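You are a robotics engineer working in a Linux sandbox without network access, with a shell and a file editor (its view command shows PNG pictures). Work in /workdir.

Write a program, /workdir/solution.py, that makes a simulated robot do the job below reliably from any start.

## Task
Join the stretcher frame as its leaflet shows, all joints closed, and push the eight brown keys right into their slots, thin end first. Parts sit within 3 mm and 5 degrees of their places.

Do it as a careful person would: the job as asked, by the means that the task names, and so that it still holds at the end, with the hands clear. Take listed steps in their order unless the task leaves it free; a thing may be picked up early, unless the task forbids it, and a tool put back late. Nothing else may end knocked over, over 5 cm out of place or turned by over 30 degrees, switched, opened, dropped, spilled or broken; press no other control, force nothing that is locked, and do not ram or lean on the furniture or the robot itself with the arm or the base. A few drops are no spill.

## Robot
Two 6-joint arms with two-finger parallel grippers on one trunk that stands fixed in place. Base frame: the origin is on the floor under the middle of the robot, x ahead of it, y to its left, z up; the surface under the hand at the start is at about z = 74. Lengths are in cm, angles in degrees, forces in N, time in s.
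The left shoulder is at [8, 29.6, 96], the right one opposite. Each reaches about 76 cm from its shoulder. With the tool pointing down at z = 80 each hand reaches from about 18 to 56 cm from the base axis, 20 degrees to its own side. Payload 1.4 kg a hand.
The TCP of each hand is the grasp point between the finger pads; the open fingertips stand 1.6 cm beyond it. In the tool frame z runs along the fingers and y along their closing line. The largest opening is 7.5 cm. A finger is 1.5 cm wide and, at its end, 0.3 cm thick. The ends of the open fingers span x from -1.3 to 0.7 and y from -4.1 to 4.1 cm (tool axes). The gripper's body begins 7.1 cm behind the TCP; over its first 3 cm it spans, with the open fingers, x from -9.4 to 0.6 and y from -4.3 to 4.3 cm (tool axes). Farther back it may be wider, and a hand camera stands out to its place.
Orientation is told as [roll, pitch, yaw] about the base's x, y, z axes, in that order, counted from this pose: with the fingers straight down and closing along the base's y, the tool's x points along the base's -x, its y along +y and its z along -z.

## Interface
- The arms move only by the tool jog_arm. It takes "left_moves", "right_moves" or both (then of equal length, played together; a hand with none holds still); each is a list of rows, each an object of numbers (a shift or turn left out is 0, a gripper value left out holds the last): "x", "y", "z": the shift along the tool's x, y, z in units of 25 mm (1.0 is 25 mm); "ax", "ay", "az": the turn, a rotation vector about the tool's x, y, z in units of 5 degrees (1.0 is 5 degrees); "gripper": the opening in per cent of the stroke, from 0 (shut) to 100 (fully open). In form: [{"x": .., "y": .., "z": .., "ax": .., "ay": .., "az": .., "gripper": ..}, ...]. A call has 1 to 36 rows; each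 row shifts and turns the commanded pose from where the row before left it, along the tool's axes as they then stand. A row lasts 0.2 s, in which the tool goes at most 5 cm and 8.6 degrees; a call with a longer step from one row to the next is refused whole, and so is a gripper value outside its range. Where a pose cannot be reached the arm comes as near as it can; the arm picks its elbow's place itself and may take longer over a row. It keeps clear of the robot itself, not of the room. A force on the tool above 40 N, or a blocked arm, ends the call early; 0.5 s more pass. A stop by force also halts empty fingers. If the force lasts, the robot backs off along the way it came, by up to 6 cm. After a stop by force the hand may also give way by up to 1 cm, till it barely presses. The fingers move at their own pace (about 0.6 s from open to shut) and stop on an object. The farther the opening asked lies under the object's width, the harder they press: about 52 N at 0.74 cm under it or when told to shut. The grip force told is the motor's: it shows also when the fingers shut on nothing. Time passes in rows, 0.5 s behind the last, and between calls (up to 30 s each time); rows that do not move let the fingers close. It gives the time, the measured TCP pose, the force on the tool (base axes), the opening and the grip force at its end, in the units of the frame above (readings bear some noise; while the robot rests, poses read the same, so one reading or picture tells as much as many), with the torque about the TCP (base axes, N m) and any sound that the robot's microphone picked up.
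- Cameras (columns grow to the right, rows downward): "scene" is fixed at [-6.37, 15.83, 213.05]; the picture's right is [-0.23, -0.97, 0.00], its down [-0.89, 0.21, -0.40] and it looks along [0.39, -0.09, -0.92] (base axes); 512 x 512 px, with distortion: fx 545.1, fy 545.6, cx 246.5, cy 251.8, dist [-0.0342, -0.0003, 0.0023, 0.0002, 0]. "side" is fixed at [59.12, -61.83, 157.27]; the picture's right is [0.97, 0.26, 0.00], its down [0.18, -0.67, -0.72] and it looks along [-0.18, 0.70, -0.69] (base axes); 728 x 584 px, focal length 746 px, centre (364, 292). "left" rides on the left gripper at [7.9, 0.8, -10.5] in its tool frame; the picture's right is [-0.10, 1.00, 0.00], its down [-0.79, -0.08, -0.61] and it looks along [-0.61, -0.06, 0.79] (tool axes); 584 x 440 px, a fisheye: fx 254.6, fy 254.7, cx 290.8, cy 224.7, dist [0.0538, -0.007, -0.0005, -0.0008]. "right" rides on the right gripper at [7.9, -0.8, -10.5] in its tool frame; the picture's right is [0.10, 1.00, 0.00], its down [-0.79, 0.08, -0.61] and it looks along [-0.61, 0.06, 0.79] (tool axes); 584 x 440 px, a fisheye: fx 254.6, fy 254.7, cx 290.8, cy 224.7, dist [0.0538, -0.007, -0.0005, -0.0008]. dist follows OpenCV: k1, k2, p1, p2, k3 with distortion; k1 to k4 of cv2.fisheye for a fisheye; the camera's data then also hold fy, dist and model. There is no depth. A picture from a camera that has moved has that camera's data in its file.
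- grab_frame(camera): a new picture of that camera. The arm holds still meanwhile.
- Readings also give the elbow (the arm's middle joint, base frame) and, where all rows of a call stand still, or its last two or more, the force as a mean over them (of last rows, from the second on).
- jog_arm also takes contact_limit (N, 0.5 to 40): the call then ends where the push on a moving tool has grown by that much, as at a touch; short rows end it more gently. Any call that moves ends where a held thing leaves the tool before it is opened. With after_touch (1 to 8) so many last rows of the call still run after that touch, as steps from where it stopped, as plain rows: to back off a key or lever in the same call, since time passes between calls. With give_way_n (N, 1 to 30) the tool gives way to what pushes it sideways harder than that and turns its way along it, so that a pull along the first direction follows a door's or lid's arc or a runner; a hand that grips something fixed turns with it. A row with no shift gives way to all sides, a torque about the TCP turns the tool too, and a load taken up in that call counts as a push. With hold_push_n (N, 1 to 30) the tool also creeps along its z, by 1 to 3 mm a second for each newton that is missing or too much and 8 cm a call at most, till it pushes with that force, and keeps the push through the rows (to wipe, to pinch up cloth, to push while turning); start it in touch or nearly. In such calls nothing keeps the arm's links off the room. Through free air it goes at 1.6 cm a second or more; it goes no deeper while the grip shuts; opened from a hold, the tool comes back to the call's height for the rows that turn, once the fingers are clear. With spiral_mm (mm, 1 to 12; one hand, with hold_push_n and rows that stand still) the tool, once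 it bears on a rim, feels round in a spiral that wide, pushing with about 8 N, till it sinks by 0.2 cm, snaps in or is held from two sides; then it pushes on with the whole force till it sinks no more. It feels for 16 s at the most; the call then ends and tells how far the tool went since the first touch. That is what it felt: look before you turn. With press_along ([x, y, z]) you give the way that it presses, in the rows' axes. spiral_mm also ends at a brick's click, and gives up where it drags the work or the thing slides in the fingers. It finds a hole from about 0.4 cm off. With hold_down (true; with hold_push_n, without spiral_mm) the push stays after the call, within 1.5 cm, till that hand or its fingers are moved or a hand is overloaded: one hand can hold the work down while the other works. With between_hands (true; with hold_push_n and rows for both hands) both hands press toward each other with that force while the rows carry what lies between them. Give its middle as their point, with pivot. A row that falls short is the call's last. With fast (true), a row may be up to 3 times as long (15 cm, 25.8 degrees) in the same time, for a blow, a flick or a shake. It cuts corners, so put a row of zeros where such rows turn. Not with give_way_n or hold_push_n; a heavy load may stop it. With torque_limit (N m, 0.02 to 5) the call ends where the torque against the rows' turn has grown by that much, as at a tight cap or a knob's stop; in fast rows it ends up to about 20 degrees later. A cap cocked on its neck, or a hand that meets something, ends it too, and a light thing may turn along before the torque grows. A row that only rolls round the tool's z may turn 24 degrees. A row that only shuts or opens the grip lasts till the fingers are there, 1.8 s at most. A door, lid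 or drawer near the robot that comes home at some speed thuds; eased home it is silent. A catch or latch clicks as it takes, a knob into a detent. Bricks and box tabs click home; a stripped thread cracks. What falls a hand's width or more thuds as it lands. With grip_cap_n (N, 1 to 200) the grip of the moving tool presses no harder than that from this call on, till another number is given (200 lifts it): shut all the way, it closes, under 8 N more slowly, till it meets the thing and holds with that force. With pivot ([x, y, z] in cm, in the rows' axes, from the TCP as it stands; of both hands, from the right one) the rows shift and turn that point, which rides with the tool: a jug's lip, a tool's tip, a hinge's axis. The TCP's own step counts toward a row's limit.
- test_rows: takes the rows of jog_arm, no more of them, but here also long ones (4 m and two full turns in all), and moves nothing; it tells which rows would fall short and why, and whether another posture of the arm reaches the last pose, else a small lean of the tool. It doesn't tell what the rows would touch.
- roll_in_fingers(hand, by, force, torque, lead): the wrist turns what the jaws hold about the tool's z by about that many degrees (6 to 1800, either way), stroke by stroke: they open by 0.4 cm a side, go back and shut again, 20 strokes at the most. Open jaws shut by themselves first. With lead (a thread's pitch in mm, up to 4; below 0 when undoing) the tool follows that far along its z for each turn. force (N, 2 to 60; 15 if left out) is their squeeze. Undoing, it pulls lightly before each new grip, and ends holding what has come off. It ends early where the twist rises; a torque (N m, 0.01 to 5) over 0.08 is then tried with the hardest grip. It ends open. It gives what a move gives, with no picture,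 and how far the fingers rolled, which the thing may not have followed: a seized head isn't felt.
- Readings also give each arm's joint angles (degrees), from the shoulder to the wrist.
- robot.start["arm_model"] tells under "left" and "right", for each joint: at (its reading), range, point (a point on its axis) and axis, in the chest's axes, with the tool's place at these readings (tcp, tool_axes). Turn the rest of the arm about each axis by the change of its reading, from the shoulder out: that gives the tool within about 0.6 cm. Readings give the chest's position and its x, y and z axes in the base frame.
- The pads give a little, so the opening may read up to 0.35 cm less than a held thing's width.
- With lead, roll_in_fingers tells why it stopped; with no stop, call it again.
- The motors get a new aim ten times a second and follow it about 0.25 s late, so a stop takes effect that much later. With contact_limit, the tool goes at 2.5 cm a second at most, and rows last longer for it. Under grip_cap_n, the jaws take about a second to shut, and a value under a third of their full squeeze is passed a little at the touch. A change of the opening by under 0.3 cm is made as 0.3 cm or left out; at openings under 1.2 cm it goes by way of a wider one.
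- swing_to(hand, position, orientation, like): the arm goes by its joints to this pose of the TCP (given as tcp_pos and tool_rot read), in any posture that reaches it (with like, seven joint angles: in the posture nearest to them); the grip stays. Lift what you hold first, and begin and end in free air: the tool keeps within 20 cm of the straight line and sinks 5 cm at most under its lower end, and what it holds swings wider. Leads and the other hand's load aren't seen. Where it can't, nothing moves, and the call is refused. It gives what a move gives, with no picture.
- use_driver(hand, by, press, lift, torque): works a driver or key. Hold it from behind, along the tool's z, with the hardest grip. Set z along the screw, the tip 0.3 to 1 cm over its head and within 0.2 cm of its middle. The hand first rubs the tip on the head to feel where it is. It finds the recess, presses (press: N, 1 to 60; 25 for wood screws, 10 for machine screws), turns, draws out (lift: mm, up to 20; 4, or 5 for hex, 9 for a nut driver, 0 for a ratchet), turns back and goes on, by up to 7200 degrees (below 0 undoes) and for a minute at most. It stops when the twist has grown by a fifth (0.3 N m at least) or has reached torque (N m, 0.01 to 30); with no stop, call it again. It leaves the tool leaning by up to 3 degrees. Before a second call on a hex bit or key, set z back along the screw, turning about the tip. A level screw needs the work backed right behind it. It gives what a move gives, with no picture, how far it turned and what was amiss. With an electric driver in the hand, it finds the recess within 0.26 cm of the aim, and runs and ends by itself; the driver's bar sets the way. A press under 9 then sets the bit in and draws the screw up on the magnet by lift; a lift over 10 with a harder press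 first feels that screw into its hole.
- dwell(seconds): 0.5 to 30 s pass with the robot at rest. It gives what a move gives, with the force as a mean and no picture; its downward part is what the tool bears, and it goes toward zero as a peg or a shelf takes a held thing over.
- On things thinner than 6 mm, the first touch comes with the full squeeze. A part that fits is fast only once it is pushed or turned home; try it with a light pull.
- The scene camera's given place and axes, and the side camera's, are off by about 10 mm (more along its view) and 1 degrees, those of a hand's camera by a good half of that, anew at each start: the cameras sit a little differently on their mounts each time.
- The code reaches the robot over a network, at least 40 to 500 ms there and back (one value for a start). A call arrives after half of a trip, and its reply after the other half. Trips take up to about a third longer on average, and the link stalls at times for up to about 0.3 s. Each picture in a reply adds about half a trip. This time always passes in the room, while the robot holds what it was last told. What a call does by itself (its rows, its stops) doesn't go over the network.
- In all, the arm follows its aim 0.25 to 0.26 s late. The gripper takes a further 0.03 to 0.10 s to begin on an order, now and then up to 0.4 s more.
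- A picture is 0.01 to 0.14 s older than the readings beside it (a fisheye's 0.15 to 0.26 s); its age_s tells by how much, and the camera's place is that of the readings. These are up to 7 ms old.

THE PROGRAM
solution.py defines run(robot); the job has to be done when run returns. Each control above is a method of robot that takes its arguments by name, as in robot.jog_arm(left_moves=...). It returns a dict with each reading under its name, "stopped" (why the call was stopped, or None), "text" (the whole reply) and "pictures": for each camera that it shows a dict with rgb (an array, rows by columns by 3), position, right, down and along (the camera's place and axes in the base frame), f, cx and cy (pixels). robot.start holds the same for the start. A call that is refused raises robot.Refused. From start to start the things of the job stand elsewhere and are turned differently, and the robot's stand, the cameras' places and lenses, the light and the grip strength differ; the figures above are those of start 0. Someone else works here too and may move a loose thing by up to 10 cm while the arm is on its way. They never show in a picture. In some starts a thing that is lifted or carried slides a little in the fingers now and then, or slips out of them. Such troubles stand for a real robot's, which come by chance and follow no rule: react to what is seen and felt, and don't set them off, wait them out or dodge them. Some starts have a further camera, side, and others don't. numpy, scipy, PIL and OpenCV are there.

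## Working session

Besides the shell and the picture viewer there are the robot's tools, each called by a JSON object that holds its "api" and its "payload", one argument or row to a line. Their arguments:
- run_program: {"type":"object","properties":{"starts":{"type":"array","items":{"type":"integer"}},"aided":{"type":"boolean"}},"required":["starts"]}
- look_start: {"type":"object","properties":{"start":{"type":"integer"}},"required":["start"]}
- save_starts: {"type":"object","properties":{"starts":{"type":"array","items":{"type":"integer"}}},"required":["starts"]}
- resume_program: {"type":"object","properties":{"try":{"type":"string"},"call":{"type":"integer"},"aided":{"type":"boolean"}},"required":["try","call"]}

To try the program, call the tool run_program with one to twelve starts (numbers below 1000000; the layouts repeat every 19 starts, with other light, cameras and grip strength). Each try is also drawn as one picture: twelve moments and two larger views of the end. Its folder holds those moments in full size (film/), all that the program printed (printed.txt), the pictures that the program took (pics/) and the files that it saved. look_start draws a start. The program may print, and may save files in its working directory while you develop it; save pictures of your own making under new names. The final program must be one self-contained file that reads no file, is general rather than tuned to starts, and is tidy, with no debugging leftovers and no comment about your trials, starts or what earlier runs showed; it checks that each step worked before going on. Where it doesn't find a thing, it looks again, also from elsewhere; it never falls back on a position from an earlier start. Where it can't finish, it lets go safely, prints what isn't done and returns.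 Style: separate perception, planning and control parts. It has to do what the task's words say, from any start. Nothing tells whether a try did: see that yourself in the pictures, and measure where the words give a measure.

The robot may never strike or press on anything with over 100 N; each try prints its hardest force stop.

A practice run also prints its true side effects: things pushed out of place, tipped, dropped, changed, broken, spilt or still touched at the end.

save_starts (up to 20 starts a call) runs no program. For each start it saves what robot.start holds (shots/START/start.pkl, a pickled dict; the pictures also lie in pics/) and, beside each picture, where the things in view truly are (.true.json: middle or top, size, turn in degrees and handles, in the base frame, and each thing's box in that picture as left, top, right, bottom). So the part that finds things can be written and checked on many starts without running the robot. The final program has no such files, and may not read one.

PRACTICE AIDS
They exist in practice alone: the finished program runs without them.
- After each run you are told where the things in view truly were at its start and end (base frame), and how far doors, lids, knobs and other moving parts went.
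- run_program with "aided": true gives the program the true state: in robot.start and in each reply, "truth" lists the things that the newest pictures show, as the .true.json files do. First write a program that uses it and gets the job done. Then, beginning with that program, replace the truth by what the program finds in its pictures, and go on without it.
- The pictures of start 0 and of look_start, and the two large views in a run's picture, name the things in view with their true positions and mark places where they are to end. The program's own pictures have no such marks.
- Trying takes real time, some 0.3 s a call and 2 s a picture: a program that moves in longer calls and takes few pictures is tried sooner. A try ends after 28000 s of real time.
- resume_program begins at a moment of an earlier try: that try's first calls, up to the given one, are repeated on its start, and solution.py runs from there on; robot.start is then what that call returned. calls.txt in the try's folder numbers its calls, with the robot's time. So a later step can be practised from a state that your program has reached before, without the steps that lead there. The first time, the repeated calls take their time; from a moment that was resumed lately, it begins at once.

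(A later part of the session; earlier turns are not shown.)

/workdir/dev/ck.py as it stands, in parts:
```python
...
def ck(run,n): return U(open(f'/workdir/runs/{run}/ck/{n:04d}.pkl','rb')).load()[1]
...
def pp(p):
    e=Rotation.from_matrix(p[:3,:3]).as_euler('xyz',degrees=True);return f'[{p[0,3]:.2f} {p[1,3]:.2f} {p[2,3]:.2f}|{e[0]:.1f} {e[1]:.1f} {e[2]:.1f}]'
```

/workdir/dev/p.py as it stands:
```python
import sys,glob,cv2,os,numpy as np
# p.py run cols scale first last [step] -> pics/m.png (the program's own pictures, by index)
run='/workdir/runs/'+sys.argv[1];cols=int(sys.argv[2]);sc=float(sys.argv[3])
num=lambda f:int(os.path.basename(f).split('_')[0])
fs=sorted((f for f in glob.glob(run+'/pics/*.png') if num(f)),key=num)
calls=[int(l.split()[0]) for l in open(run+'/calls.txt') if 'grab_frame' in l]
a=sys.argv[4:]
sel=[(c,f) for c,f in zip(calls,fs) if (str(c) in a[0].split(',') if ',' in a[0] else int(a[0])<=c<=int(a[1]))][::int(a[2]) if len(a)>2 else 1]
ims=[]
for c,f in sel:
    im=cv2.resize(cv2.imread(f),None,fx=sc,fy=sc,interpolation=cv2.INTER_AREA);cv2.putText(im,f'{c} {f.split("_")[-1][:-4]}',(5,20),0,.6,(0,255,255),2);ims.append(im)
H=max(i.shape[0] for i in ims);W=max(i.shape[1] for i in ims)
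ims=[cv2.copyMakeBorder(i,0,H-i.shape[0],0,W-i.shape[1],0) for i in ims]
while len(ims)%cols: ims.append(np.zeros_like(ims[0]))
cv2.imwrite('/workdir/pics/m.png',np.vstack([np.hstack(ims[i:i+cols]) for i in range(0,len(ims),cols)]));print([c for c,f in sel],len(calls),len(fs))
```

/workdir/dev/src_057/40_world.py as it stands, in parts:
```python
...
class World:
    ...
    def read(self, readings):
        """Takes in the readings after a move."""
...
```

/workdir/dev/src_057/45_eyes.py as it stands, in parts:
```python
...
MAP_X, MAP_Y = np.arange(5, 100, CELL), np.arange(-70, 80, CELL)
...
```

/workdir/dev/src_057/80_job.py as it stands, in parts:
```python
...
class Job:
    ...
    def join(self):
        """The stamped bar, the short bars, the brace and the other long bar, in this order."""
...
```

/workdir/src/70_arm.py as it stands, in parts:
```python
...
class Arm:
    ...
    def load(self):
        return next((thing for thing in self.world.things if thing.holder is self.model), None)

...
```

```bash
cd /workdir; python3 dev/p.py 057_start712345 4 0.6 868,870,879,882,887,894,896,902,915,919,923,932; sed -n '/def enter/,/def squeeze/p' src/75_skills.py
```

```text
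[868, 870, 879, 882, 887, 894, 896, 902, 915, 919, 923, 932] 271 271
    def enter(self, arm, frame, slot):
        """Puts the key in the hand part way into its slot, and leaves it there."""
        key = arm.load
        if slot.tip_of(key)[0] < 0:
            ready = slot.key_at(KEY_READY, True)
            arm.steer(shifted(ready, (key.pose[2, 3] - ready[2, 3]) * UP) @ inverse(key.grip), shift=0.15, turn=1, tries=2)
            self.descend(arm, ready @ inverse(key.grip), 0.15)
        for aside, above in ((0, 0.05), (-0.1, -0.2), (0.1, 0.3)):
            if slot.tip_of(key)[0] <= KEY_CAUGHT:
                self.seek(arm, frame, slot, (aside * (slot.corner or 1) - 0.04 * slot.corner, above))
            if slot.tip_of(key)[0] > KEY_CAUGHT:
                self.follow_slot(arm, frame, slot)
            if slot.holds(key) or not self.draw_out(arm, frame, slot):
                self.leave_key(arm, slot)
                return self.withdraw(arm, BAR_TOP)
            if frame.openness() > 1.2:
                break
        raise Setback("a key does not go in")

    def seek(self, arm, frame, slot, offset):
        """Feels for a slot's mouth with the tip of the key in the hand; a firm grip keeps the key from yielding."""
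        key = arm.load
        arm.grip(0, FIRM_GRIP)
        self.look_at_load(arm)
        if norm(apply(inverse(key.grip), FINGERTIPS) - KEY_PINCH) > 0.55 or slot.tilt_of(key) > 4.5:
            raise Setback("the key has shifted in the fingers")
        arm.nudge(self.aim(arm, slot, offset), 0.2)
        way, aside = slot.key_at(0)[:3, :2].T
        arm.grope(way, 0.4 * aside, 0.42)
        self.gauge(arm, frame, slot)

    def follow_slot(self, arm, frame, slot):
        """Works a key that has found its slot on, for as long as it gains; a light grip lets it follow the slot."""
        key, before = arm.load, 0.0
        arm.grip(0, LIGHT_GRIP)
        depth, _, above = slot.tip_of(key)
        while before + KEY_CAUGHT < depth < KEY_ENTRY - 0.3:
            lower = above - 0.07 - np.clip(above - 0.07, -0.15, 0.15)
            arm.wiggle((KEY_ENTRY + 0.15 - depth) * slot.key_at(0, True)[:3, 0] - lower * UP, 0.18, 5)
            self.gauge(arm, frame, slot)
            before, (depth, _, above) = depth, slot.tip_of(key)

    def draw_out(self, arm, frame, slot):
        """Works the key in the hand back till its tip is clear of the slot; tells whether it has come out."""
        key, before = arm.load, np.inf
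        depth = slot.tip_of(key)[0]
        while slot.meets(key) and depth < before - 0.3:
            arm.relax()
            arm.wiggle(-(depth + 1.1) * slot.key_at(0, True)[:3, 0], 0.15 * (depth > KEY_CAUGHT), 3)
            self.gauge(arm, frame, slot)
            before, depth = depth, slot.tip_of(key)[0]
        return not slot.meets(key) or depth < KEY_STUCK

    def leave_key(self, arm, slot):
        """Lets go of a key that sticks in its slot."""
        key = arm.load
        arm.relax()
        self.let_go(arm, 0.6)
        where = inverse(slot.bar.pose) @ key.pose
        self.world.tie(key, slot.bar, slot.bar.pose @ level(where, 0), (0.1, 0.1, 0.05, 1, 2, 2))

    def squeeze(self, frame, slot, key, grasp):
```

View /workdir/pics/m.png

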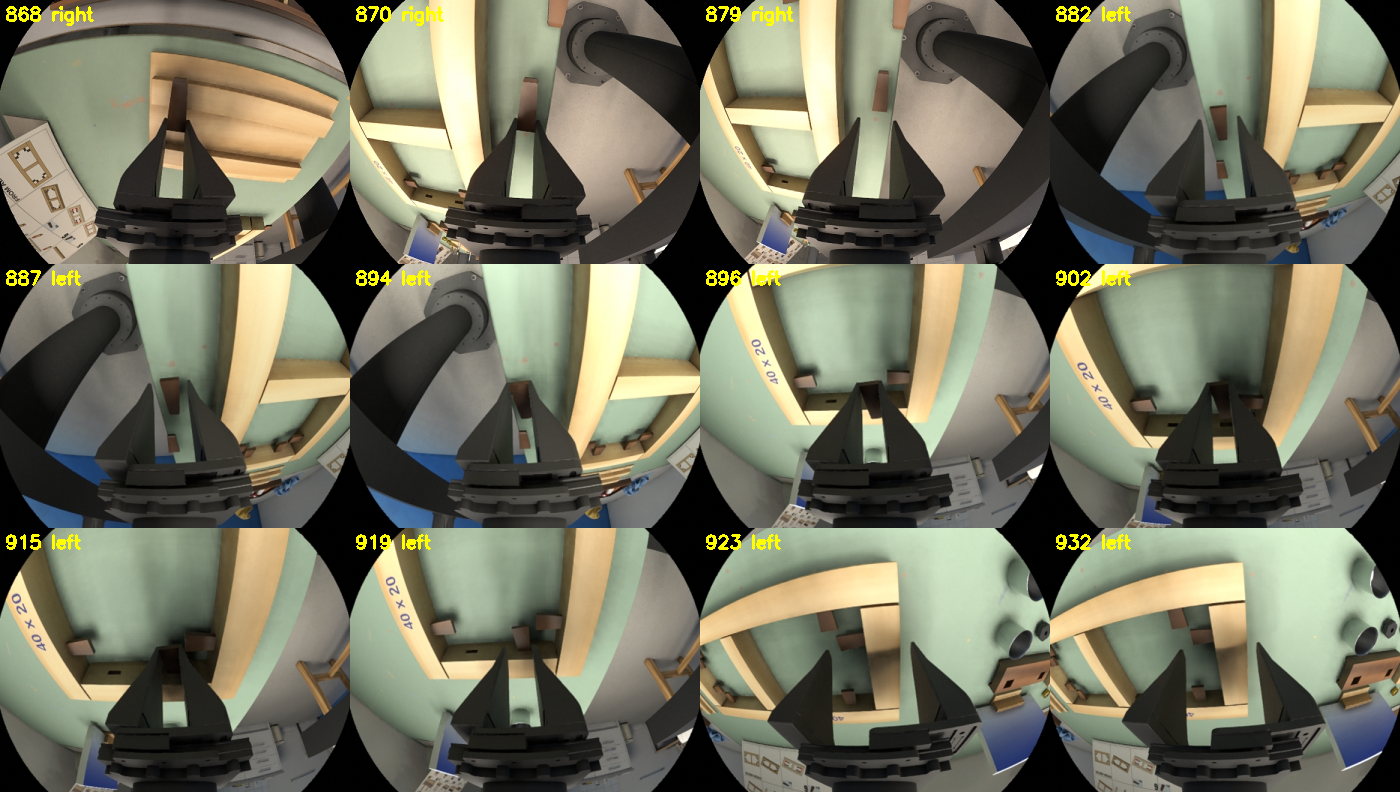

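```bash
cd /workdir; python3 - <<'EOF'
import glob,os,json
run='runs/057_start712345'
num=lambda f:int(os.path.basename(f).split('_')[0])
fs=sorted((f for f in glob.glob(run+'/pics/*.json') if num(f)),key=num)
L=[l.split() for l in open(run+'/calls.txt') if 'grab_frame' in l]
print(' '.join(f"{c[0]}{f.split('_')[-1][0]}({j['position'][0]:.0f},{j['position'][1]:.0f},{j['position'][2]:.0f})" for c,f in zip(L,fs) for j in [json.load(open(f))] if 620<int(c[0])<762))
print([(c[0],c[1]) for c in L if 620<int(c[0])<762][::4])
EOF
```

```text
624r(23,-8,91) 627l(32,7,96) 629l(25,46,98) 632l(35,-6,99) 634s(30,10,179) 636l(44,-5,99) 639l(53,30,98) 641l(23,-5,98) 643s(30,10,179) 645r(59,-30,98) 648l(32,15,98) 651r(35,-10,98) 653s(30,10,179) 655l(46,53,99) 658r(55,-12,98) 661l(36,38,98) 663s(30,10,179) 665r(38,-33,98) 668l(51,21,99) 670l(25,46,98) 672s(30,10,179) 674l(44,-5,99) 677l(53,30,98) 680r(43,-29,90) 682r(43,-29,89) 683r(43,-29,89) 688r(43,-29,89) 691r(36,-4,88) 697r(35,-4,88) 699r(35,-4,91) 702l(34,11,89) 706l(33,11,87) 710l(33,11,87) 717l(33,11,87) 719l(38,19,92) 724l(38,19,87) 727l(37,19,87) 730l(37,19,87) 734l(36,19,87) 737l(36,20,87) 741l(36,20,90) 743l(40,11,92) 746l(39,11,90) 754l(39,11,91) 757r(48,-28,89) 761r(48,-28,88)
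[('624', '1118.1'), ('634', '1157.1'), ('643', '1189.9'), ('653', '1227.0'), ('663', '1262.3'), ('672', '1293.4'), ('682', '1325.9'), ('697', '1353.3'), ('710', '1377.3'), ('727', '1405.5'), ('741', '1436.1'), ('757', '1471.6')]
```

```bash
cd /workdir; python3 dev/p.py 057_start712345 4 0.6 585 634 | cut -c1-200
```

```text
[585, 587, 593, 595, 601, 604, 607, 610, 615, 618, 624, 627, 629, 632, 634] 271 271
```

View /workdir/pics/m.png

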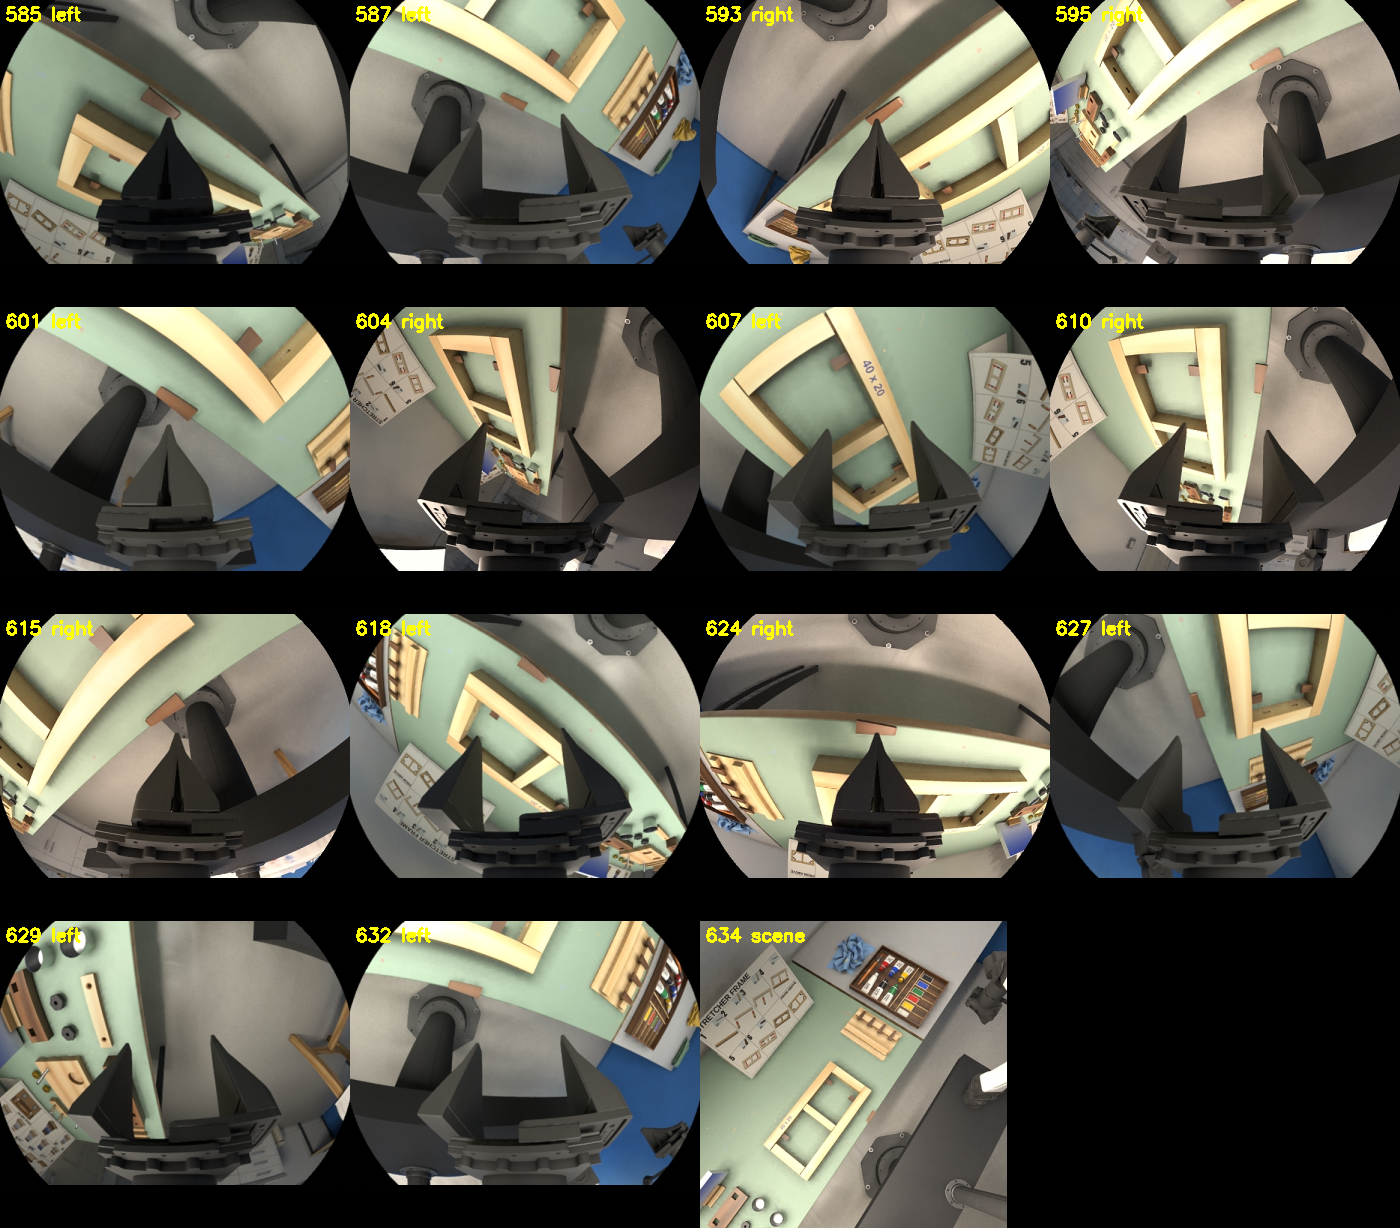

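```bash
cd /workdir; python3 dev/p.py 057_start712345 4 0.6 548 580 | cut -c1-200; sed -n '/    def take/,/    def lift/p' src/75_skills.py
```

```text
[550, 552, 555, 557, 558, 564, 567, 569, 571, 577, 580] 271 271
    def take(self, thing, name, hold):
        """Closes a hand on a part."""
        is_key = thing.shape is KEY
        height = top_of(thing) + 0.6
        if thing in self.world.joined and is_key:
            height = BAR_TOP + 0.3
        arm = self.hover(name, hold.opening, thing, lambda: backed_off(thing.pose @ hold.tool, height),
                         0.0 if is_key else 0.3)
        tool = thing.pose @ hold.tool
        self.descend(arm, shifted(tool, max(LOWEST_TIP - hand_at(tool, hold.opening)[:, 2].min(), 0) * UP),
                     0.07 if is_key else 0.15)
        arm.grip(0, KEY_GRIP if is_key else FULL_FORCE)
        self.world.attach(thing, arm.model)
        self.world.seat(thing, (0.05, 0.05, 0.04, 1, 1, 3) if is_key else (0.04, 0.05, 0.08, 1, 0.5, 0.5))
        if not is_key and (thing.tumbled or not hold.skew):
            self.feel_side(arm)
        self.check_grip(arm)
        return arm

    @staticmethod
    def feel_side(arm):
        """A bar is higher than wide, so the opening tells whether it lies on its side."""
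        bar = arm.load
        for shape in (bar.shape.kind, ROLLED[bar.shape.kind]):
            if -0.13 < arm.opening - 2 * shape.core[1] < 0.06:
                bar.tumbled = False
                if shape is not bar.shape:
                    bar.shape = shape
                    raise Setback("the bar lies on another face")

    @staticmethod
    def grips(arm):
        return -0.5 < arm.opening - 2 * arm.load.shape.core[arm.load.gripped_axis] < 0.6

    def check_grip(self, arm):
        if not self.grips(arm):
            raise Setback("the part is not between the fingers")

    def look_at_load(self, arm, doubt=0.08):
        """Sees how the part lies in the fingers; it may have slid."""
        self.check_grip(arm)
        thing = arm.load
        self.world.loosen([thing], doubt * np.array([1, 0.25, 1, 5, 20, 5]), arm.tool)
        if thing not in self.eyes.look(arm.name).seen and thing.shape is not KEY:
            self.set_down(arm, shifted(arm.tool, self.drop_of(thing) * UP), 0.8)
            raise Setback("the part has slid in the fingers")

    def drop_of(self, thing):
        """How far a part in the hand must rise to rest on what is under it."""
        return min(self.planner.space(thing).rise(apply(thing.pose, footprint(thing.shape)), 0.0), 0.0)

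    @staticmethod
    def rise_of(arm):
        """How far a key in the hand must rise to clear the bars; a bar stays low."""
        return max(BAR_TOP + 1 - arm.load.pose[2, 3], 0) if arm.load.shape is KEY else 0.0

    def lift(self, arm):
```

View /workdir/pics/m.png

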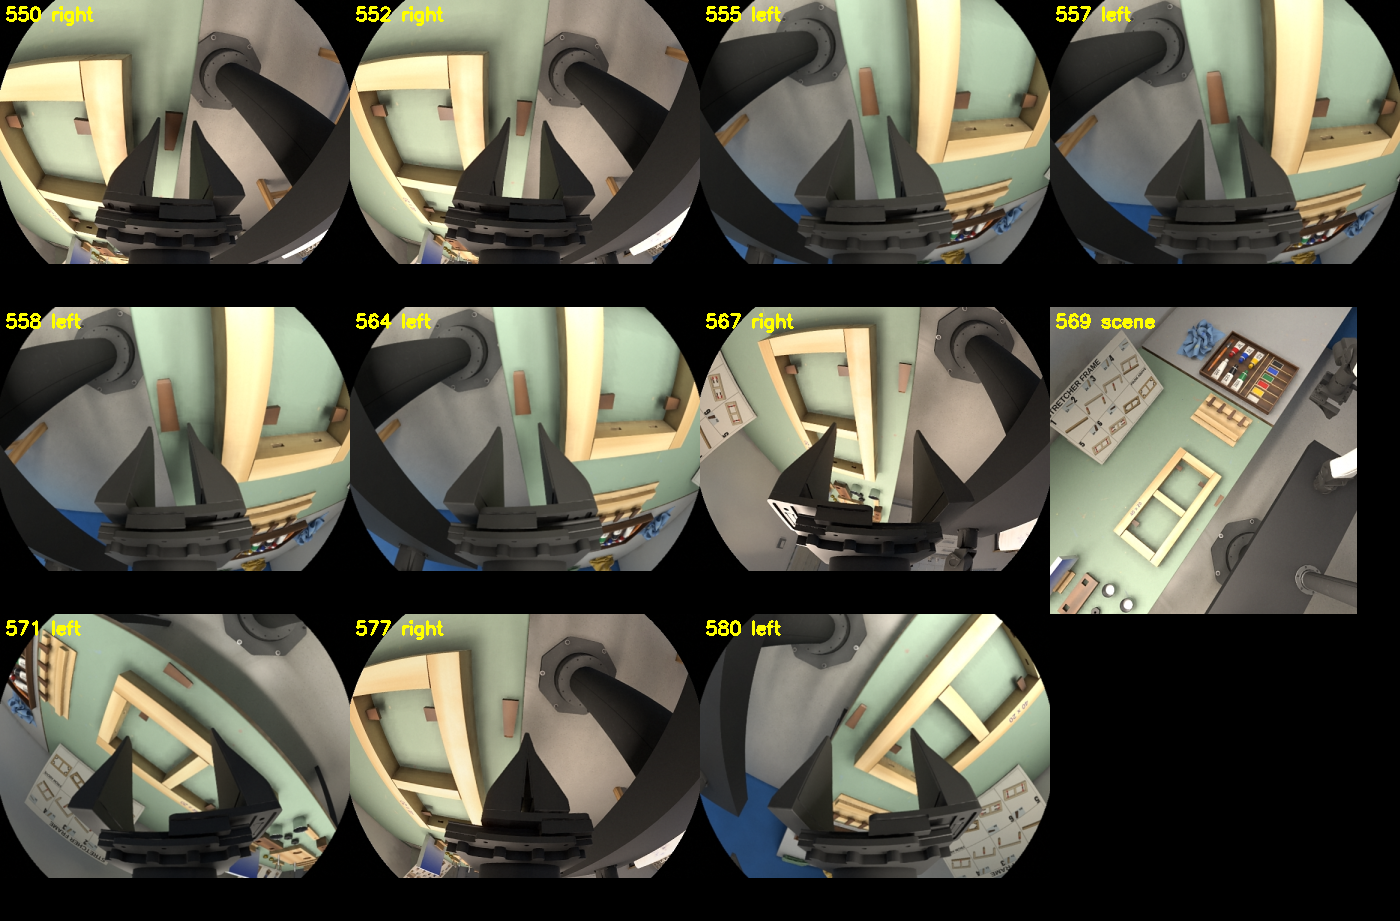

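```bash
cd /workdir; cat > /tmp/d6.py <<'EOF'
exec(open('/workdir/dev/ck.py').read())
import re
out={'k':[],'b':[]}
for d in sorted(glob.glob('/workdir/runs/05[456]_start*')):
    run=os.path.basename(d);ns=sorted(int(os.path.basename(f)[:4]) for f in glob.glob(d+'/ck/*.pkl'))
    J=ck(run,ns[min(len(ns)-1,14)]);T=J.eyes.terrain
    if T is None: continue
    first=MAP_X[T.bench.argmax(0)];edge=np.median(first[(MAP_Y>-10)&(MAP_Y<30)])
    th=None;row=[]
    for l in open(d+'/log.txt'):
        m=re.match(r'  take (\w)',l)
        if m: th=m[1]
        m=re.match(r'  lay \w+ \[(\S+) (\S+) (\S+)\|\S+ \S+ (\S+)\]',l)
        if m and th in 'ksb':
            x,y,z,a=map(float,m.groups());h=(2.2,.7) if th=='k' else (8.8,1.5)
            dist=x-abs(np.cos(np.radians(a)))*h[0]-abs(np.sin(np.radians(a)))*h[1]-edge
            out['k' if th=='k' else 'b'].append((round(dist),round(x-edge)))
            if th=='k': row.append(f'({x-edge:.1f},{y:.0f})')
    if row: print(run,f'edge {edge:.1f} site {pp(J.planner.site) if J.planner.site is not None else 0}',*row)
for k,v in out.items(): print(k,len(v),sorted(Counter(min(c,12) for a,c in v).items()))
EOF
python3 /tmp/d6.py; grep -n "LOWEST_TIP\|KEY_PINCH\|KEY_GRIP" src/*.py | head -8;  sed -n '/    def hover/,/    def take/p' src/75_skills.py
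```

```text
054_start5011 edge 26.8 site [51.00 24.00 75.70|0.0 0.0 90.0] (15.9,-4) (13.0,-7) (10.2,-10) (10.2,-10) (10.2,-10) (10.2,-10) (4.6,-13) (13.0,-10)
054_start5016 edge 27.2 site [51.75 28.00 75.70|0.0 0.0 90.0] (16.1,0) (10.5,0) (10.5,0) (7.7,0) (4.9,-12) (2.1,-6) (16.1,22) (10.5,0) (10.5,0)
054_start5026 edge 27.5 site [52.50 24.00 75.70|0.0 0.0 90.0] (13.8,-4) (16.6,-4) (11.0,-4) (8.2,-4) (16.6,-4) (13.8,-4) (8.2,-4) (11.0,-4)
054_start5028 edge 21.5 site [45.75 16.00 75.70|0.0 0.0 90.0] (10.2,-12) (10.2,-12) (18.6,7) (10.2,-12) (10.2,-12) (10.2,-12)
054_start5040 edge 27.0 site [51.75 8.00 75.70|0.0 0.0 90.0] (16.4,-4) (16.4,-1) (13.5,-1) (16.4,-1) (16.4,-1)
054_start5061 edge 27.2 site [51.75 30.00 75.70|0.0 0.0 90.0] (13.3,-1) (13.3,-1) (4.9,-4) (10.5,-1) (10.5,-1) (2.1,-10) (10.5,-1) (16.1,39) (10.5,-1)
054_start5071 edge 27.8 site [51.75 10.00 75.70|0.0 0.0 90.0] (1.6,-8) (1.6,-5) (15.6,19) (12.8,4) (12.8,4)
054_start5074 edge 31.0 site 0 (10.5,-2) (13.3,-2) (7.7,-2) (2.1,-5) (7.7,-2) (2.1,-5) (2.1,-5) (7.7,-2)
054_start5088 edge 31.5 site [56.25 30.00 75.70|0.0 0.0 90.0] (13.5,2) (8.0,-1) (5.1,-1) (5.1,-1) (5.1,-1) (8.0,-1) (5.1,-1) (5.1,-1)
055_start5053 edge 31.5 site [55.50 0.00 75.70|0.0 0.0 90.0] (1.6,-9) (1.6,-3) (1.6,-3) (1.6,-6)
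055_start5086 edge 32.0 site [56.25 4.00 75.70|0.0 0.0 90.0] (1.9,-11) (1.9,-2) (1.9,-2) (1.9,-2)
055_start85 edge 24.8 site [48.75 28.00 75.70|0.0 0.0 90.0] (12.8,-3) (10.0,-6) (7.2,-6) (4.4,-6) (10.0,-6) (10.0,-6) (7.2,-3) (7.2,-3)
055_start88 edge 21.2 site [45.75 18.00 75.70|0.0 0.0 90.0] (10.5,-10) (10.5,-10) (13.3,9) (16.1,9) (4.9,-10) (10.5,-13) (2.1,-10) (2.1,-10)
055_start90 edge 26.0 site [51.00 22.00 75.70|0.0 0.0 90.0] (13.8,-3) (13.8,-3) (11.0,-3) (8.2,-6) (13.8,-6) (13.8,-9) (11.0,-6) (11.0,-3)
055_start91 edge 31.5 site [56.25 30.00 75.70|0.0 0.0 90.0] (10.8,-1) (10.8,-1) (5.1,-1) (10.8,-1) (2.4,-1) (2.4,-1) (8.0,-1) (2.4,-1) (2.4,-1)
055_start92 edge 32.0 site [56.25 -4.00 75.70|0.0 0.0 90.0] (1.9,-13) (1.9,-4) (1.9,-7) (1.9,-13)
055_start93 edge 27.5 site [51.75 24.00 75.70|0.0 0.0 90.0] (10.2,-4) (4.6,-10) (4.6,-13) (1.9,-4) (7.5,-10) (1.9,-10) (1.9,-4) (1.9,-4)
055_start94 edge 31.8 site [56.25 -2.00 75.70|0.0 0.0 90.0] (2.1,-14) (2.1,-2) (2.1,-2) (2.1,-11)
055_start95 edge 27.0 site [54.00 26.00 75.70|0.0 0.0 82.0] (15.3,3) (12.1,0) (9.3,1) (9.3,1) (6.1,-2) (2.0,-11) (2.9,-5) (6.5,1)
055_start97 edge 27.8 site 0 (1.6,-8) (1.6,-5) (15.6,-5) (15.6,-5)
056_start101 edge 24.2 site 0 (14.8,-2) (14.8,-2) (9.2,-5) (9.2,-5) (14.8,-2) (9.2,-5) (6.4,-5) (6.4,-5)
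056_start102 edge 27.2 site [51.75 28.00 75.70|0.0 0.0 90.0] (16.1,-3) (10.5,-3) (7.7,-3) (10.5,0) (13.3,-3) (4.9,-6) (2.1,-6) (10.5,0)
056_start103 edge 31.0 site [55.50 2.00 75.70|0.0 0.0 90.0] (2.1,-1) (2.1,-4) (2.1,-4) (2.1,-7)
056_start104 edge 26.8 site [51.00 24.00 75.70|0.0 0.0 90.0] (13.0,-4) (10.2,-7) (4.6,-7) (4.6,-7) (13.0,-4) (7.5,-7) (4.6,-4) (4.6,-4)
056_start105 edge 26.8 site [51.00 24.00 75.70|0.0 0.0 90.0] (13.0,-4) (13.0,-4) (10.2,-4) (7.5,-4) (13.0,-4) (13.0,-4) (1.9,-4) (1.9,-4) (4.6,-4)
056_start106 edge 32.8 site [57.00 20.00 75.70|0.0 0.0 90.0] (10.2,-5) (10.2,-8) (4.6,-8) (13.0,11) (15.9,11) (1.9,-1) (4.6,-8) (4.6,-11) (1.9,-1) (1.9,-1)
056_start107 edge 22.2 site [46.50 16.00 75.70|0.0 0.0 90.0] (10.2,-9) (10.2,-12) (4.6,-9) (4.6,-9) (4.6,-9)
056_start109 edge 26.0 site [50.25 22.00 75.70|0.0 0.0 90.0] (13.0,-6) (13.0,-6) (4.6,-9) (7.5,-6) (15.9,-6) (13.0,-9) (1.9,-3) (1.9,-3)
056_start110 edge 30.8 site [55.50 30.00 75.70|0.0 0.0 90.0] (10.8,-1) (10.8,-1) (8.0,-1) (5.1,-1) (2.4,-1) (5.1,-1) (5.1,-1) (5.1,-1)
056_start96 edge 31.5 site 0 (10.0,-2) (10.0,-2) (4.4,-2) (4.4,-2) (10.0,-2) (7.2,-2) (1.6,-2) (1.6,-2)
056_start98 edge 21.2 site [45.75 16.00 75.70|0.0 0.0 90.0] (16.1,7) (16.1,7) (4.9,-12) (2.1,-9) (2.1,-9)
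056_start99 edge 25.5 site [49.50 22.00 75.70|0.0 0.0 90.0] (7.2,-3) (4.4,-12) (4.4,-3) (1.6,-6) (4.4,-12) (15.6,13) (4.4,-6) (1.6,-9) (1.6,-9)
k 225 [(2, 56), (3, 1), (4, 7), (5, 30), (6, 3), (7, 10), (8, 12), (9, 5), (10, 37), (11, 10), (12, 54)]
b 182 [(2, 7), (4, 1), (5, 1), (8, 1), (10, 15), (11, 3), (12, 154)]
src/50_holds.py:13:KEY_PINCH = np.array([-2.0, 0, -0.18])          # where the fingertips hold a key
src/50_holds.py:77:    tip = KEY_PINCH + tip_drop(pitch, 0, 0) * UP
src/50_holds.py:101:        height, cost = KEY_PINCH[2] + tip_drop(pitch, 0, 0), 10 + (pitch / 12) ** 2
src/75_skills.py:6:LIGHT_GRIP, KEY_GRIP, FIRM_GRIP = 3.0, 12.0, 25.0
src/75_skills.py:8:LOWEST_TIP = TABLE_Z + 0.15
src/75_skills.py:93:        self.descend(arm, shifted(tool, max(LOWEST_TIP - hand_at(tool, hold.opening)[:, 2].min(), 0) * UP),
src/75_skills.py:95:        arm.grip(0, KEY_GRIP if is_key else FULL_FORCE)
src/75_skills.py:154:        tool = shifted(tool, max(LOWEST_TIP - hand_at(tool, arm.opening)[:, 2].min(), 0.04) * UP)
    def hover(self, name, opening, thing, over, tolerance):
        """Brings a hand to the pose that over() gives for the thing, and corrects it by what the camera shows."""
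        planned = thing.pose
        arm = self.reach(name, shifted(over(), 1.5 * UP), opening)
        for again in (False, True, True):
            if thing in self.eyes.look(name).misfits and thing.shown >= 25 and thing not in self.world.joined:
                self.world.lose(thing)
            moved = difference(thing.pose, planned)
            if thing.lost or norm(moved[:3]) > 1.2 or norm(moved[3:]) > 10:
                raise Setback("the part has moved")
            off = norm(difference(over(), arm.tool)[:2])
            arm.steer(over(), shift=0.1, turn=0.5)
            if off < (2 if again else 1) * tolerance:
                break
        return arm

    @staticmethod
    def descend(arm, tool, tolerance):
        for _ in range(2):
            arm.steer(tool, speed=0.8, shift=tolerance, turn=0.6, contact_limit=TOUCH)
            miss = difference(tool, arm.tool)[:3]
            if norm(miss) < 0.4:
                break
            if arm.lead[:3] @ unit(miss) > 0.8:
                raise Setback("the fingers are blocked")

    def take(self, thing, name, hold):
```

```bash
cd /workdir; sed -n '/    def drag_for/,/    def pull_for/p' src/60_plan.py
```

```text
    def drag_for(self, key):
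        """Where to drag a key that can't be taken as it lies, and the touch for that."""
        space = self.space(key)
        steps = lattice(np.arange(-4, 5), np.arange(-4, 5), [0])
        ways = shifted(np.tile(key.pose, (4, len(steps), 1, 1)), np.linspace(0.25, 1, 4)[:, None, None] * steps)
        room = space.room()[cells_of(apply(ways, footprint(KEY)))]
        cost = np.min([space.free_holds(hand, ways[-1], holds_for(KEY)[1]).min(1) for hand in self.world.hands.values()], 0)
        cost += 0.5 * np.linalg.norm(steps, axis=1) + 20 * (room == 0).mean((0, 2)) - np.minimum(room[-1].min(1), 3)
        if not np.isfinite(cost.min()):
            raise Impasse("a key can't be taken where it lies")
        return self.hold_for([key.pose, ways[-1, cost.argmin()]], key_touches(), key), steps[cost.argmin()]

    def rake_for(self, stray):
        """A hold and a way for the fingertips that lead across a stray key toward free space."""
        room, options = self.space().room(), []
        for angle, height in itertools.product(range(0, 360, 30), (0.7, RACK_TOP)):
            across = (stray @ flat(0, 0, 0, angle))[:3, 0]
            along = abs(across @ stray[:3, 0])
            offsets = np.linspace(-1.4 - 2 * along, 1.5, 4)
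            way = shifted(np.tile(level(stray, TABLE_Z + height), (4, 1, 1)), np.outer(offsets, across))
            with contextlib.suppress(Setback):
                grasp = self.hold_for(way, key_touches())
                beyond = min(room[cells_of(stray[:3, 3] + 4 * across)], 3)
                options.append((grasp.cost + 4 * along + 8 * height - beyond, grasp, way))
        if not options:
            raise Impasse("a key can't be reached where it lies")
        return min(options, key=lambda option: option[0])[1:]

    def pull_for(self, bar, most_skew):
```

```bash
cd /workdir && wc -l src/*.py && grep -n "area\|may_lie\|class Terrain\|class Eyes" src/*.py
```

```text
   146 src/10_geometry.py
    61 src/15_kinematics.py
   144 src/20_shapes.py
   300 src/30_edges.py
   152 src/35_search.py
   398 src/40_world.py
   288 src/45_eyes.py
   221 src/50_holds.py
   177 src/55_space.py
   328 src/60_plan.py
   116 src/65_frame.py
   139 src/70_arm.py
   555 src/75_skills.py
   361 src/80_job.py
  3386 total
src/45_eyes.py:2:# Perception: the bench's free area, and keeping every part in sight
src/45_eyes.py:17:class Terrain:
src/45_eyes.py:35:        self.area = (inward > 0) & (MAP_Y > ys.min()) & (MAP_Y < ys.max())
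src/45_eyes.py:36:        self.bench = self.area & (self.top == TABLE_Z)
src/45_eyes.py:51:class Eyes:
src/45_eyes.py:177:                if lost and self.may_lie(body.shape, body.pose) and (view.hand or not self.is_mirage(body.pose)):
src/45_eyes.py:198:                if not self.may_lie(shape, rough):
src/45_eyes.py:222:    def may_lie(self, shape, where):
src/45_eyes.py:235:            return self.terrain is None or self.terrain.area[cells_of(spine)].mean() > 0.5
src/50_holds.py:210:    """The areas that must be free to lay a bar down at this pose: its own, and that of the fingers."""
src/80_job.py:88:            self.tries["area"] += 1
src/80_job.py:89:            centre = SEARCH_AREAS[7 * self.tries["area"] % len(SEARCH_AREAS)]
```

```bash
cd /workdir && cat build.sh dev/opt.py && cat dev/harness.py
```

```text
#!/bin/bash
# build.sh [dev files...] : src + dev files -> solution.py
cd /workdir; cat src/*.py "$@" > solution.py; python3 -m py_compile solution.py && rm -rf __pycache__
STOP_AT=1800
# ---------------- development harness (not part of the final program) ----------------
import pickle,time,json,io,os,sys,traceback
np.set_printoptions(precision=2,suppress=True,linewidth=200)
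LOG=open('log.txt','w',buffering=1)
def say(*a): print(*a,file=LOG)
def pp(p):
    e=Rotation.from_matrix(p[:3,:3]).as_euler('xyz',degrees=True);return f'[{p[0,3]:.2f} {p[1,3]:.2f} {p[2,3]:.2f}|{e[0]:.1f} {e[1]:.1f} {e[2]:.1f}]'
class Spy:
    def __init__(s,robot): s.robot=robot;s.n=0;s.start=robot.start;s.Refused=robot.Refused;s.last=robot.start;s.truth=None
    def __getattr__(s,name):
        f=getattr(s.robot,name)
        def g(**k):
            s.n+=1;r=f(**k);s.truth=r.get('truth') or s.truth
            if name=='jog_arm':
                s.last=r;h='left' if 'left_moves' in k else 'right'
                extra=[l for l in r['text'].split('\n') if l and not l.startswith(('left_','right_','chest','clock','left joints','right joints','stops so far','truth'))]
                say(f"      #{s.n} {h[0]} n={len(k[h+'_moves'])} t={r['clock']} p={r[h+'_tcp_pos']} r={r[h+'_tool_rot']} F={r[h+'_ft_force']} w={r[h+'_grip_width']} g={r[h+'_grip_force']}",'EVENT '+str(extra) if extra else '')
            return r
        return g
R_LONG,R_SHORT,R_BRACE=ROLLED.values()
SHAPES=dict(LONG=LONG,SHORT=SHORT,BRACE=BRACE,KEY=KEY,RACK=RACK,R_LONG=R_LONG,R_SHORT=R_SHORT,R_BRACE=R_BRACE)
class _P(pickle.Pickler):
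    def persistent_id(s,o):
        if isinstance(o,Spy): return ('robot',)
        if isinstance(o,Shape):
            for k,v in SHAPES.items():
                if v is o: return ('g',k)
        if isinstance(o,type) and globals().get(o.__name__) is o and o.__module__==World.__module__: return ('g',o.__name__)
class _U(pickle.Unpickler):
    def persistent_load(s,p): return s.robot if p[0]=='robot' else globals()[p[1]]
JOB=None;SPY=None
def nm(t):
    W=JOB.world
    return {LONG:'S' if t is max(W.longs,key=lambda b:b.stamp) else 'L',SHORT:'s',BRACE:'b',KEY:'k',RACK:'r'}[t.shape.kind]+str(W.all.index(t))+('R' if t.shape is not t.shape.kind else '')
def show(a):
    if isinstance(a,Thing): return nm(a)+(pp(a.pose) if a.pose is not None else '')
    if isinstance(a,Arm): return a.name
    if isinstance(a,Hold): z=a.tool[:3,2];return f'hold(at{a.tool[0,3]+1.6*z[0]:.1f} flip{int(a.tool[0,0]>0)} p{np.degrees(np.arcsin(z[0])):.0f} sk{a.skew})'
    if isinstance(a,(Grasp,Pull)): return a.name+' '+show(a.hold)+f' c{a.cost:.1f}'
    if isinstance(a,Slot): return f'slot({nm(a.bar)},{a.at})'
    if isinstance(a,np.ndarray): return pp(a) if a.shape==(4,4) else str(a.mean(0)) if a.ndim==2 else str(a)
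    if isinstance(a,(str,float,int)): return str(a)
    return ''
def truth_of(t):
    names={LONG:'stretcher bar',SHORT:'short',BRACE:'brace',KEY:'canvas key',RACK:'key rest'}
    c=[x for x in SPY.truth or [] if names[t.shape.kind] in x['name'] and (t.shape.kind is not LONG or 'short' not in x['name'])]
    if not c: return ''
    x=min(c,key=lambda x:norm(x['centre']-t.pose[:3,3]));return f" T{x['centre']} {x['yaw']}"
def dump(view,name):
    im=cv2.resize(view.rgb.astype(np.uint8)[...,::-1],None,fx=2,fy=2,interpolation=cv2.INTER_CUBIC)
    o=getattr(view,'outline',None)
    if o is not None and hasattr(o,'target'):
        for p,k in zip(o.target-o.error[:,None]*o.normals,o.good):
            cv2.circle(im,tuple(np.rint(((p+.5)*2-.5)*16).astype(int).tolist()),14,(255,0,0) if k else (0,0,255),-1,cv2.LINE_AA,4)
    os.makedirs('fit',exist_ok=True);cv2.imwrite(f'fit/{name}.jpg',im,[1,80])
def trace_calls(cls,names,indent):
    for name in names:
        def make(name,f):
            def g(self,*a,**k):
                say(indent+name,*filter(None,map(show,a)));return f(self,*a,**k)
            return g
        setattr(cls,name,make(name,getattr(cls,name)))
trace_calls(Skills,'survey view take lay pull slide line_up ease straighten glide enter follow_slot gauge aim squeeze put_down press square_up drag tip_over rake seek draw_out'.split(),'  ')
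trace_calls(Job,['bring','close_up'],' ')
_look=Eyes.look
def look(self,camera):
    t=time.process_time();v=_look(self,camera);W=self.world;dump(v,f'{SPY.n:03d}_{camera}')
    out=f'    look {SPY.n} {camera} {time.process_time()-t:.1f}s '+' '.join(f'{nm(t)}:{t.matched}/{t.shown}'+('' if t in v.seen else '!') for t in W.things if t.shown>5 and (t.shape is not KEY or t.holder or t.share<.6))
    out+=''.join(' LOST '+nm(t) for t in W.all if t.lost)
    F=JOB.frame
    for t in W.things:
        if t.holder:
            out+=f'\n      held {nm(t)} {pp(t.pose)} grip {pp(t.grip)}{truth_of(t)}'
            if F and t in F.homes and F.lined_up(t,7): out+=f' misfit {np.array(F.misfit(t))} off {F.off_line(t):.2f} S {pp(F.stamped.pose)}'
            if F and t.shape is LONG and F.entered(F.closing): out+=f' RACK {F.racking():.2f} gap {F.widest_gap():.2f}'
            if F and t.shape is KEY:
                s=min(F.slots,key=lambda s:norm(s.tip_of(t)))
                if norm(s.tip_of(t))<4: out+=f' tip {s.tip_of(t)} open {F.openness():.2f}'
    say(out);return v
Eyes.look=look
_note=Job.note
def note(self,e):
    say('SETBACK',SPY.n,e,[f.name for f in traceback.extract_tb(e.__traceback__)][1:]);_note(self,e)
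Job.note=note
def status():
    F=JOB.frame
    if not F: return ' '.join(f'{nm(t)}({t.pose[0,3]:.1f},{t.pose[1,3]:.1f},{yaw_of(t.pose):.0f})f{t.facing:.1f}' for t in JOB.world.longs+JOB.world.pieces if not t.lost)
    return ' '.join(f'{nm(b)}{np.array(F.misfit(b))}' for b in F.homes if F.lined_up(b,7))+' keys '+' '.join(f'{s.tip_of(F.key_in(s))[0]:.2f}' for s in F.slots if F.key_in(s))
_find=Job.find_parts
def find_parts(self):
    say(f'STEP {SPY.n} t={SPY.last["clock"]} M{__import__("resource").getrusage(0).ru_maxrss>>10}',status());os.makedirs('ck',exist_ok=True)
    with open(f'ck/{SPY.n:04d}.pkl','wb') as f: _P(f).dump((SPY.n,self))
    if globals().get('STOP_AT') and SPY.n>STOP_AT: raise GiveUp('dev stop')
    return _find(self)
Job.find_parts=find_parts
def verdict(tr):
    g=lambda w:[np.array(x['centre'][:2]) for x in tr if w(x['name'])]
    try:
        S,=g(lambda n:'stamped' in n);L,=g(lambda n:n.startswith('long'));a,b=g(lambda n:'short' in n);u=unit(a-b)
        return f'gap {norm(L-S)-16.8:.2f} rack {(L-S)@u:.2f}'
    except Exception as e: return repr(e)
def run(robot):
    global JOB,SPY
    SPY=Spy(robot);t=time.time()
    try:
        if globals().get('RESUME'):
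            u=_U(open(RESUME,'rb'));u.robot=SPY;SPY.n,JOB=u.load()
        else: JOB=Job(SPY)
        JOB.run();say('END',SPY.n,status(),f'{time.time()-t:.0f}s cpu {time.process_time():.0f}')
        tr=robot.grab_frame(camera="scene").get("truth")
        if tr: say("TRUE",verdict(tr))
    except Exception:
        say('CRASH',traceback.format_exc());print('CRASH')
```

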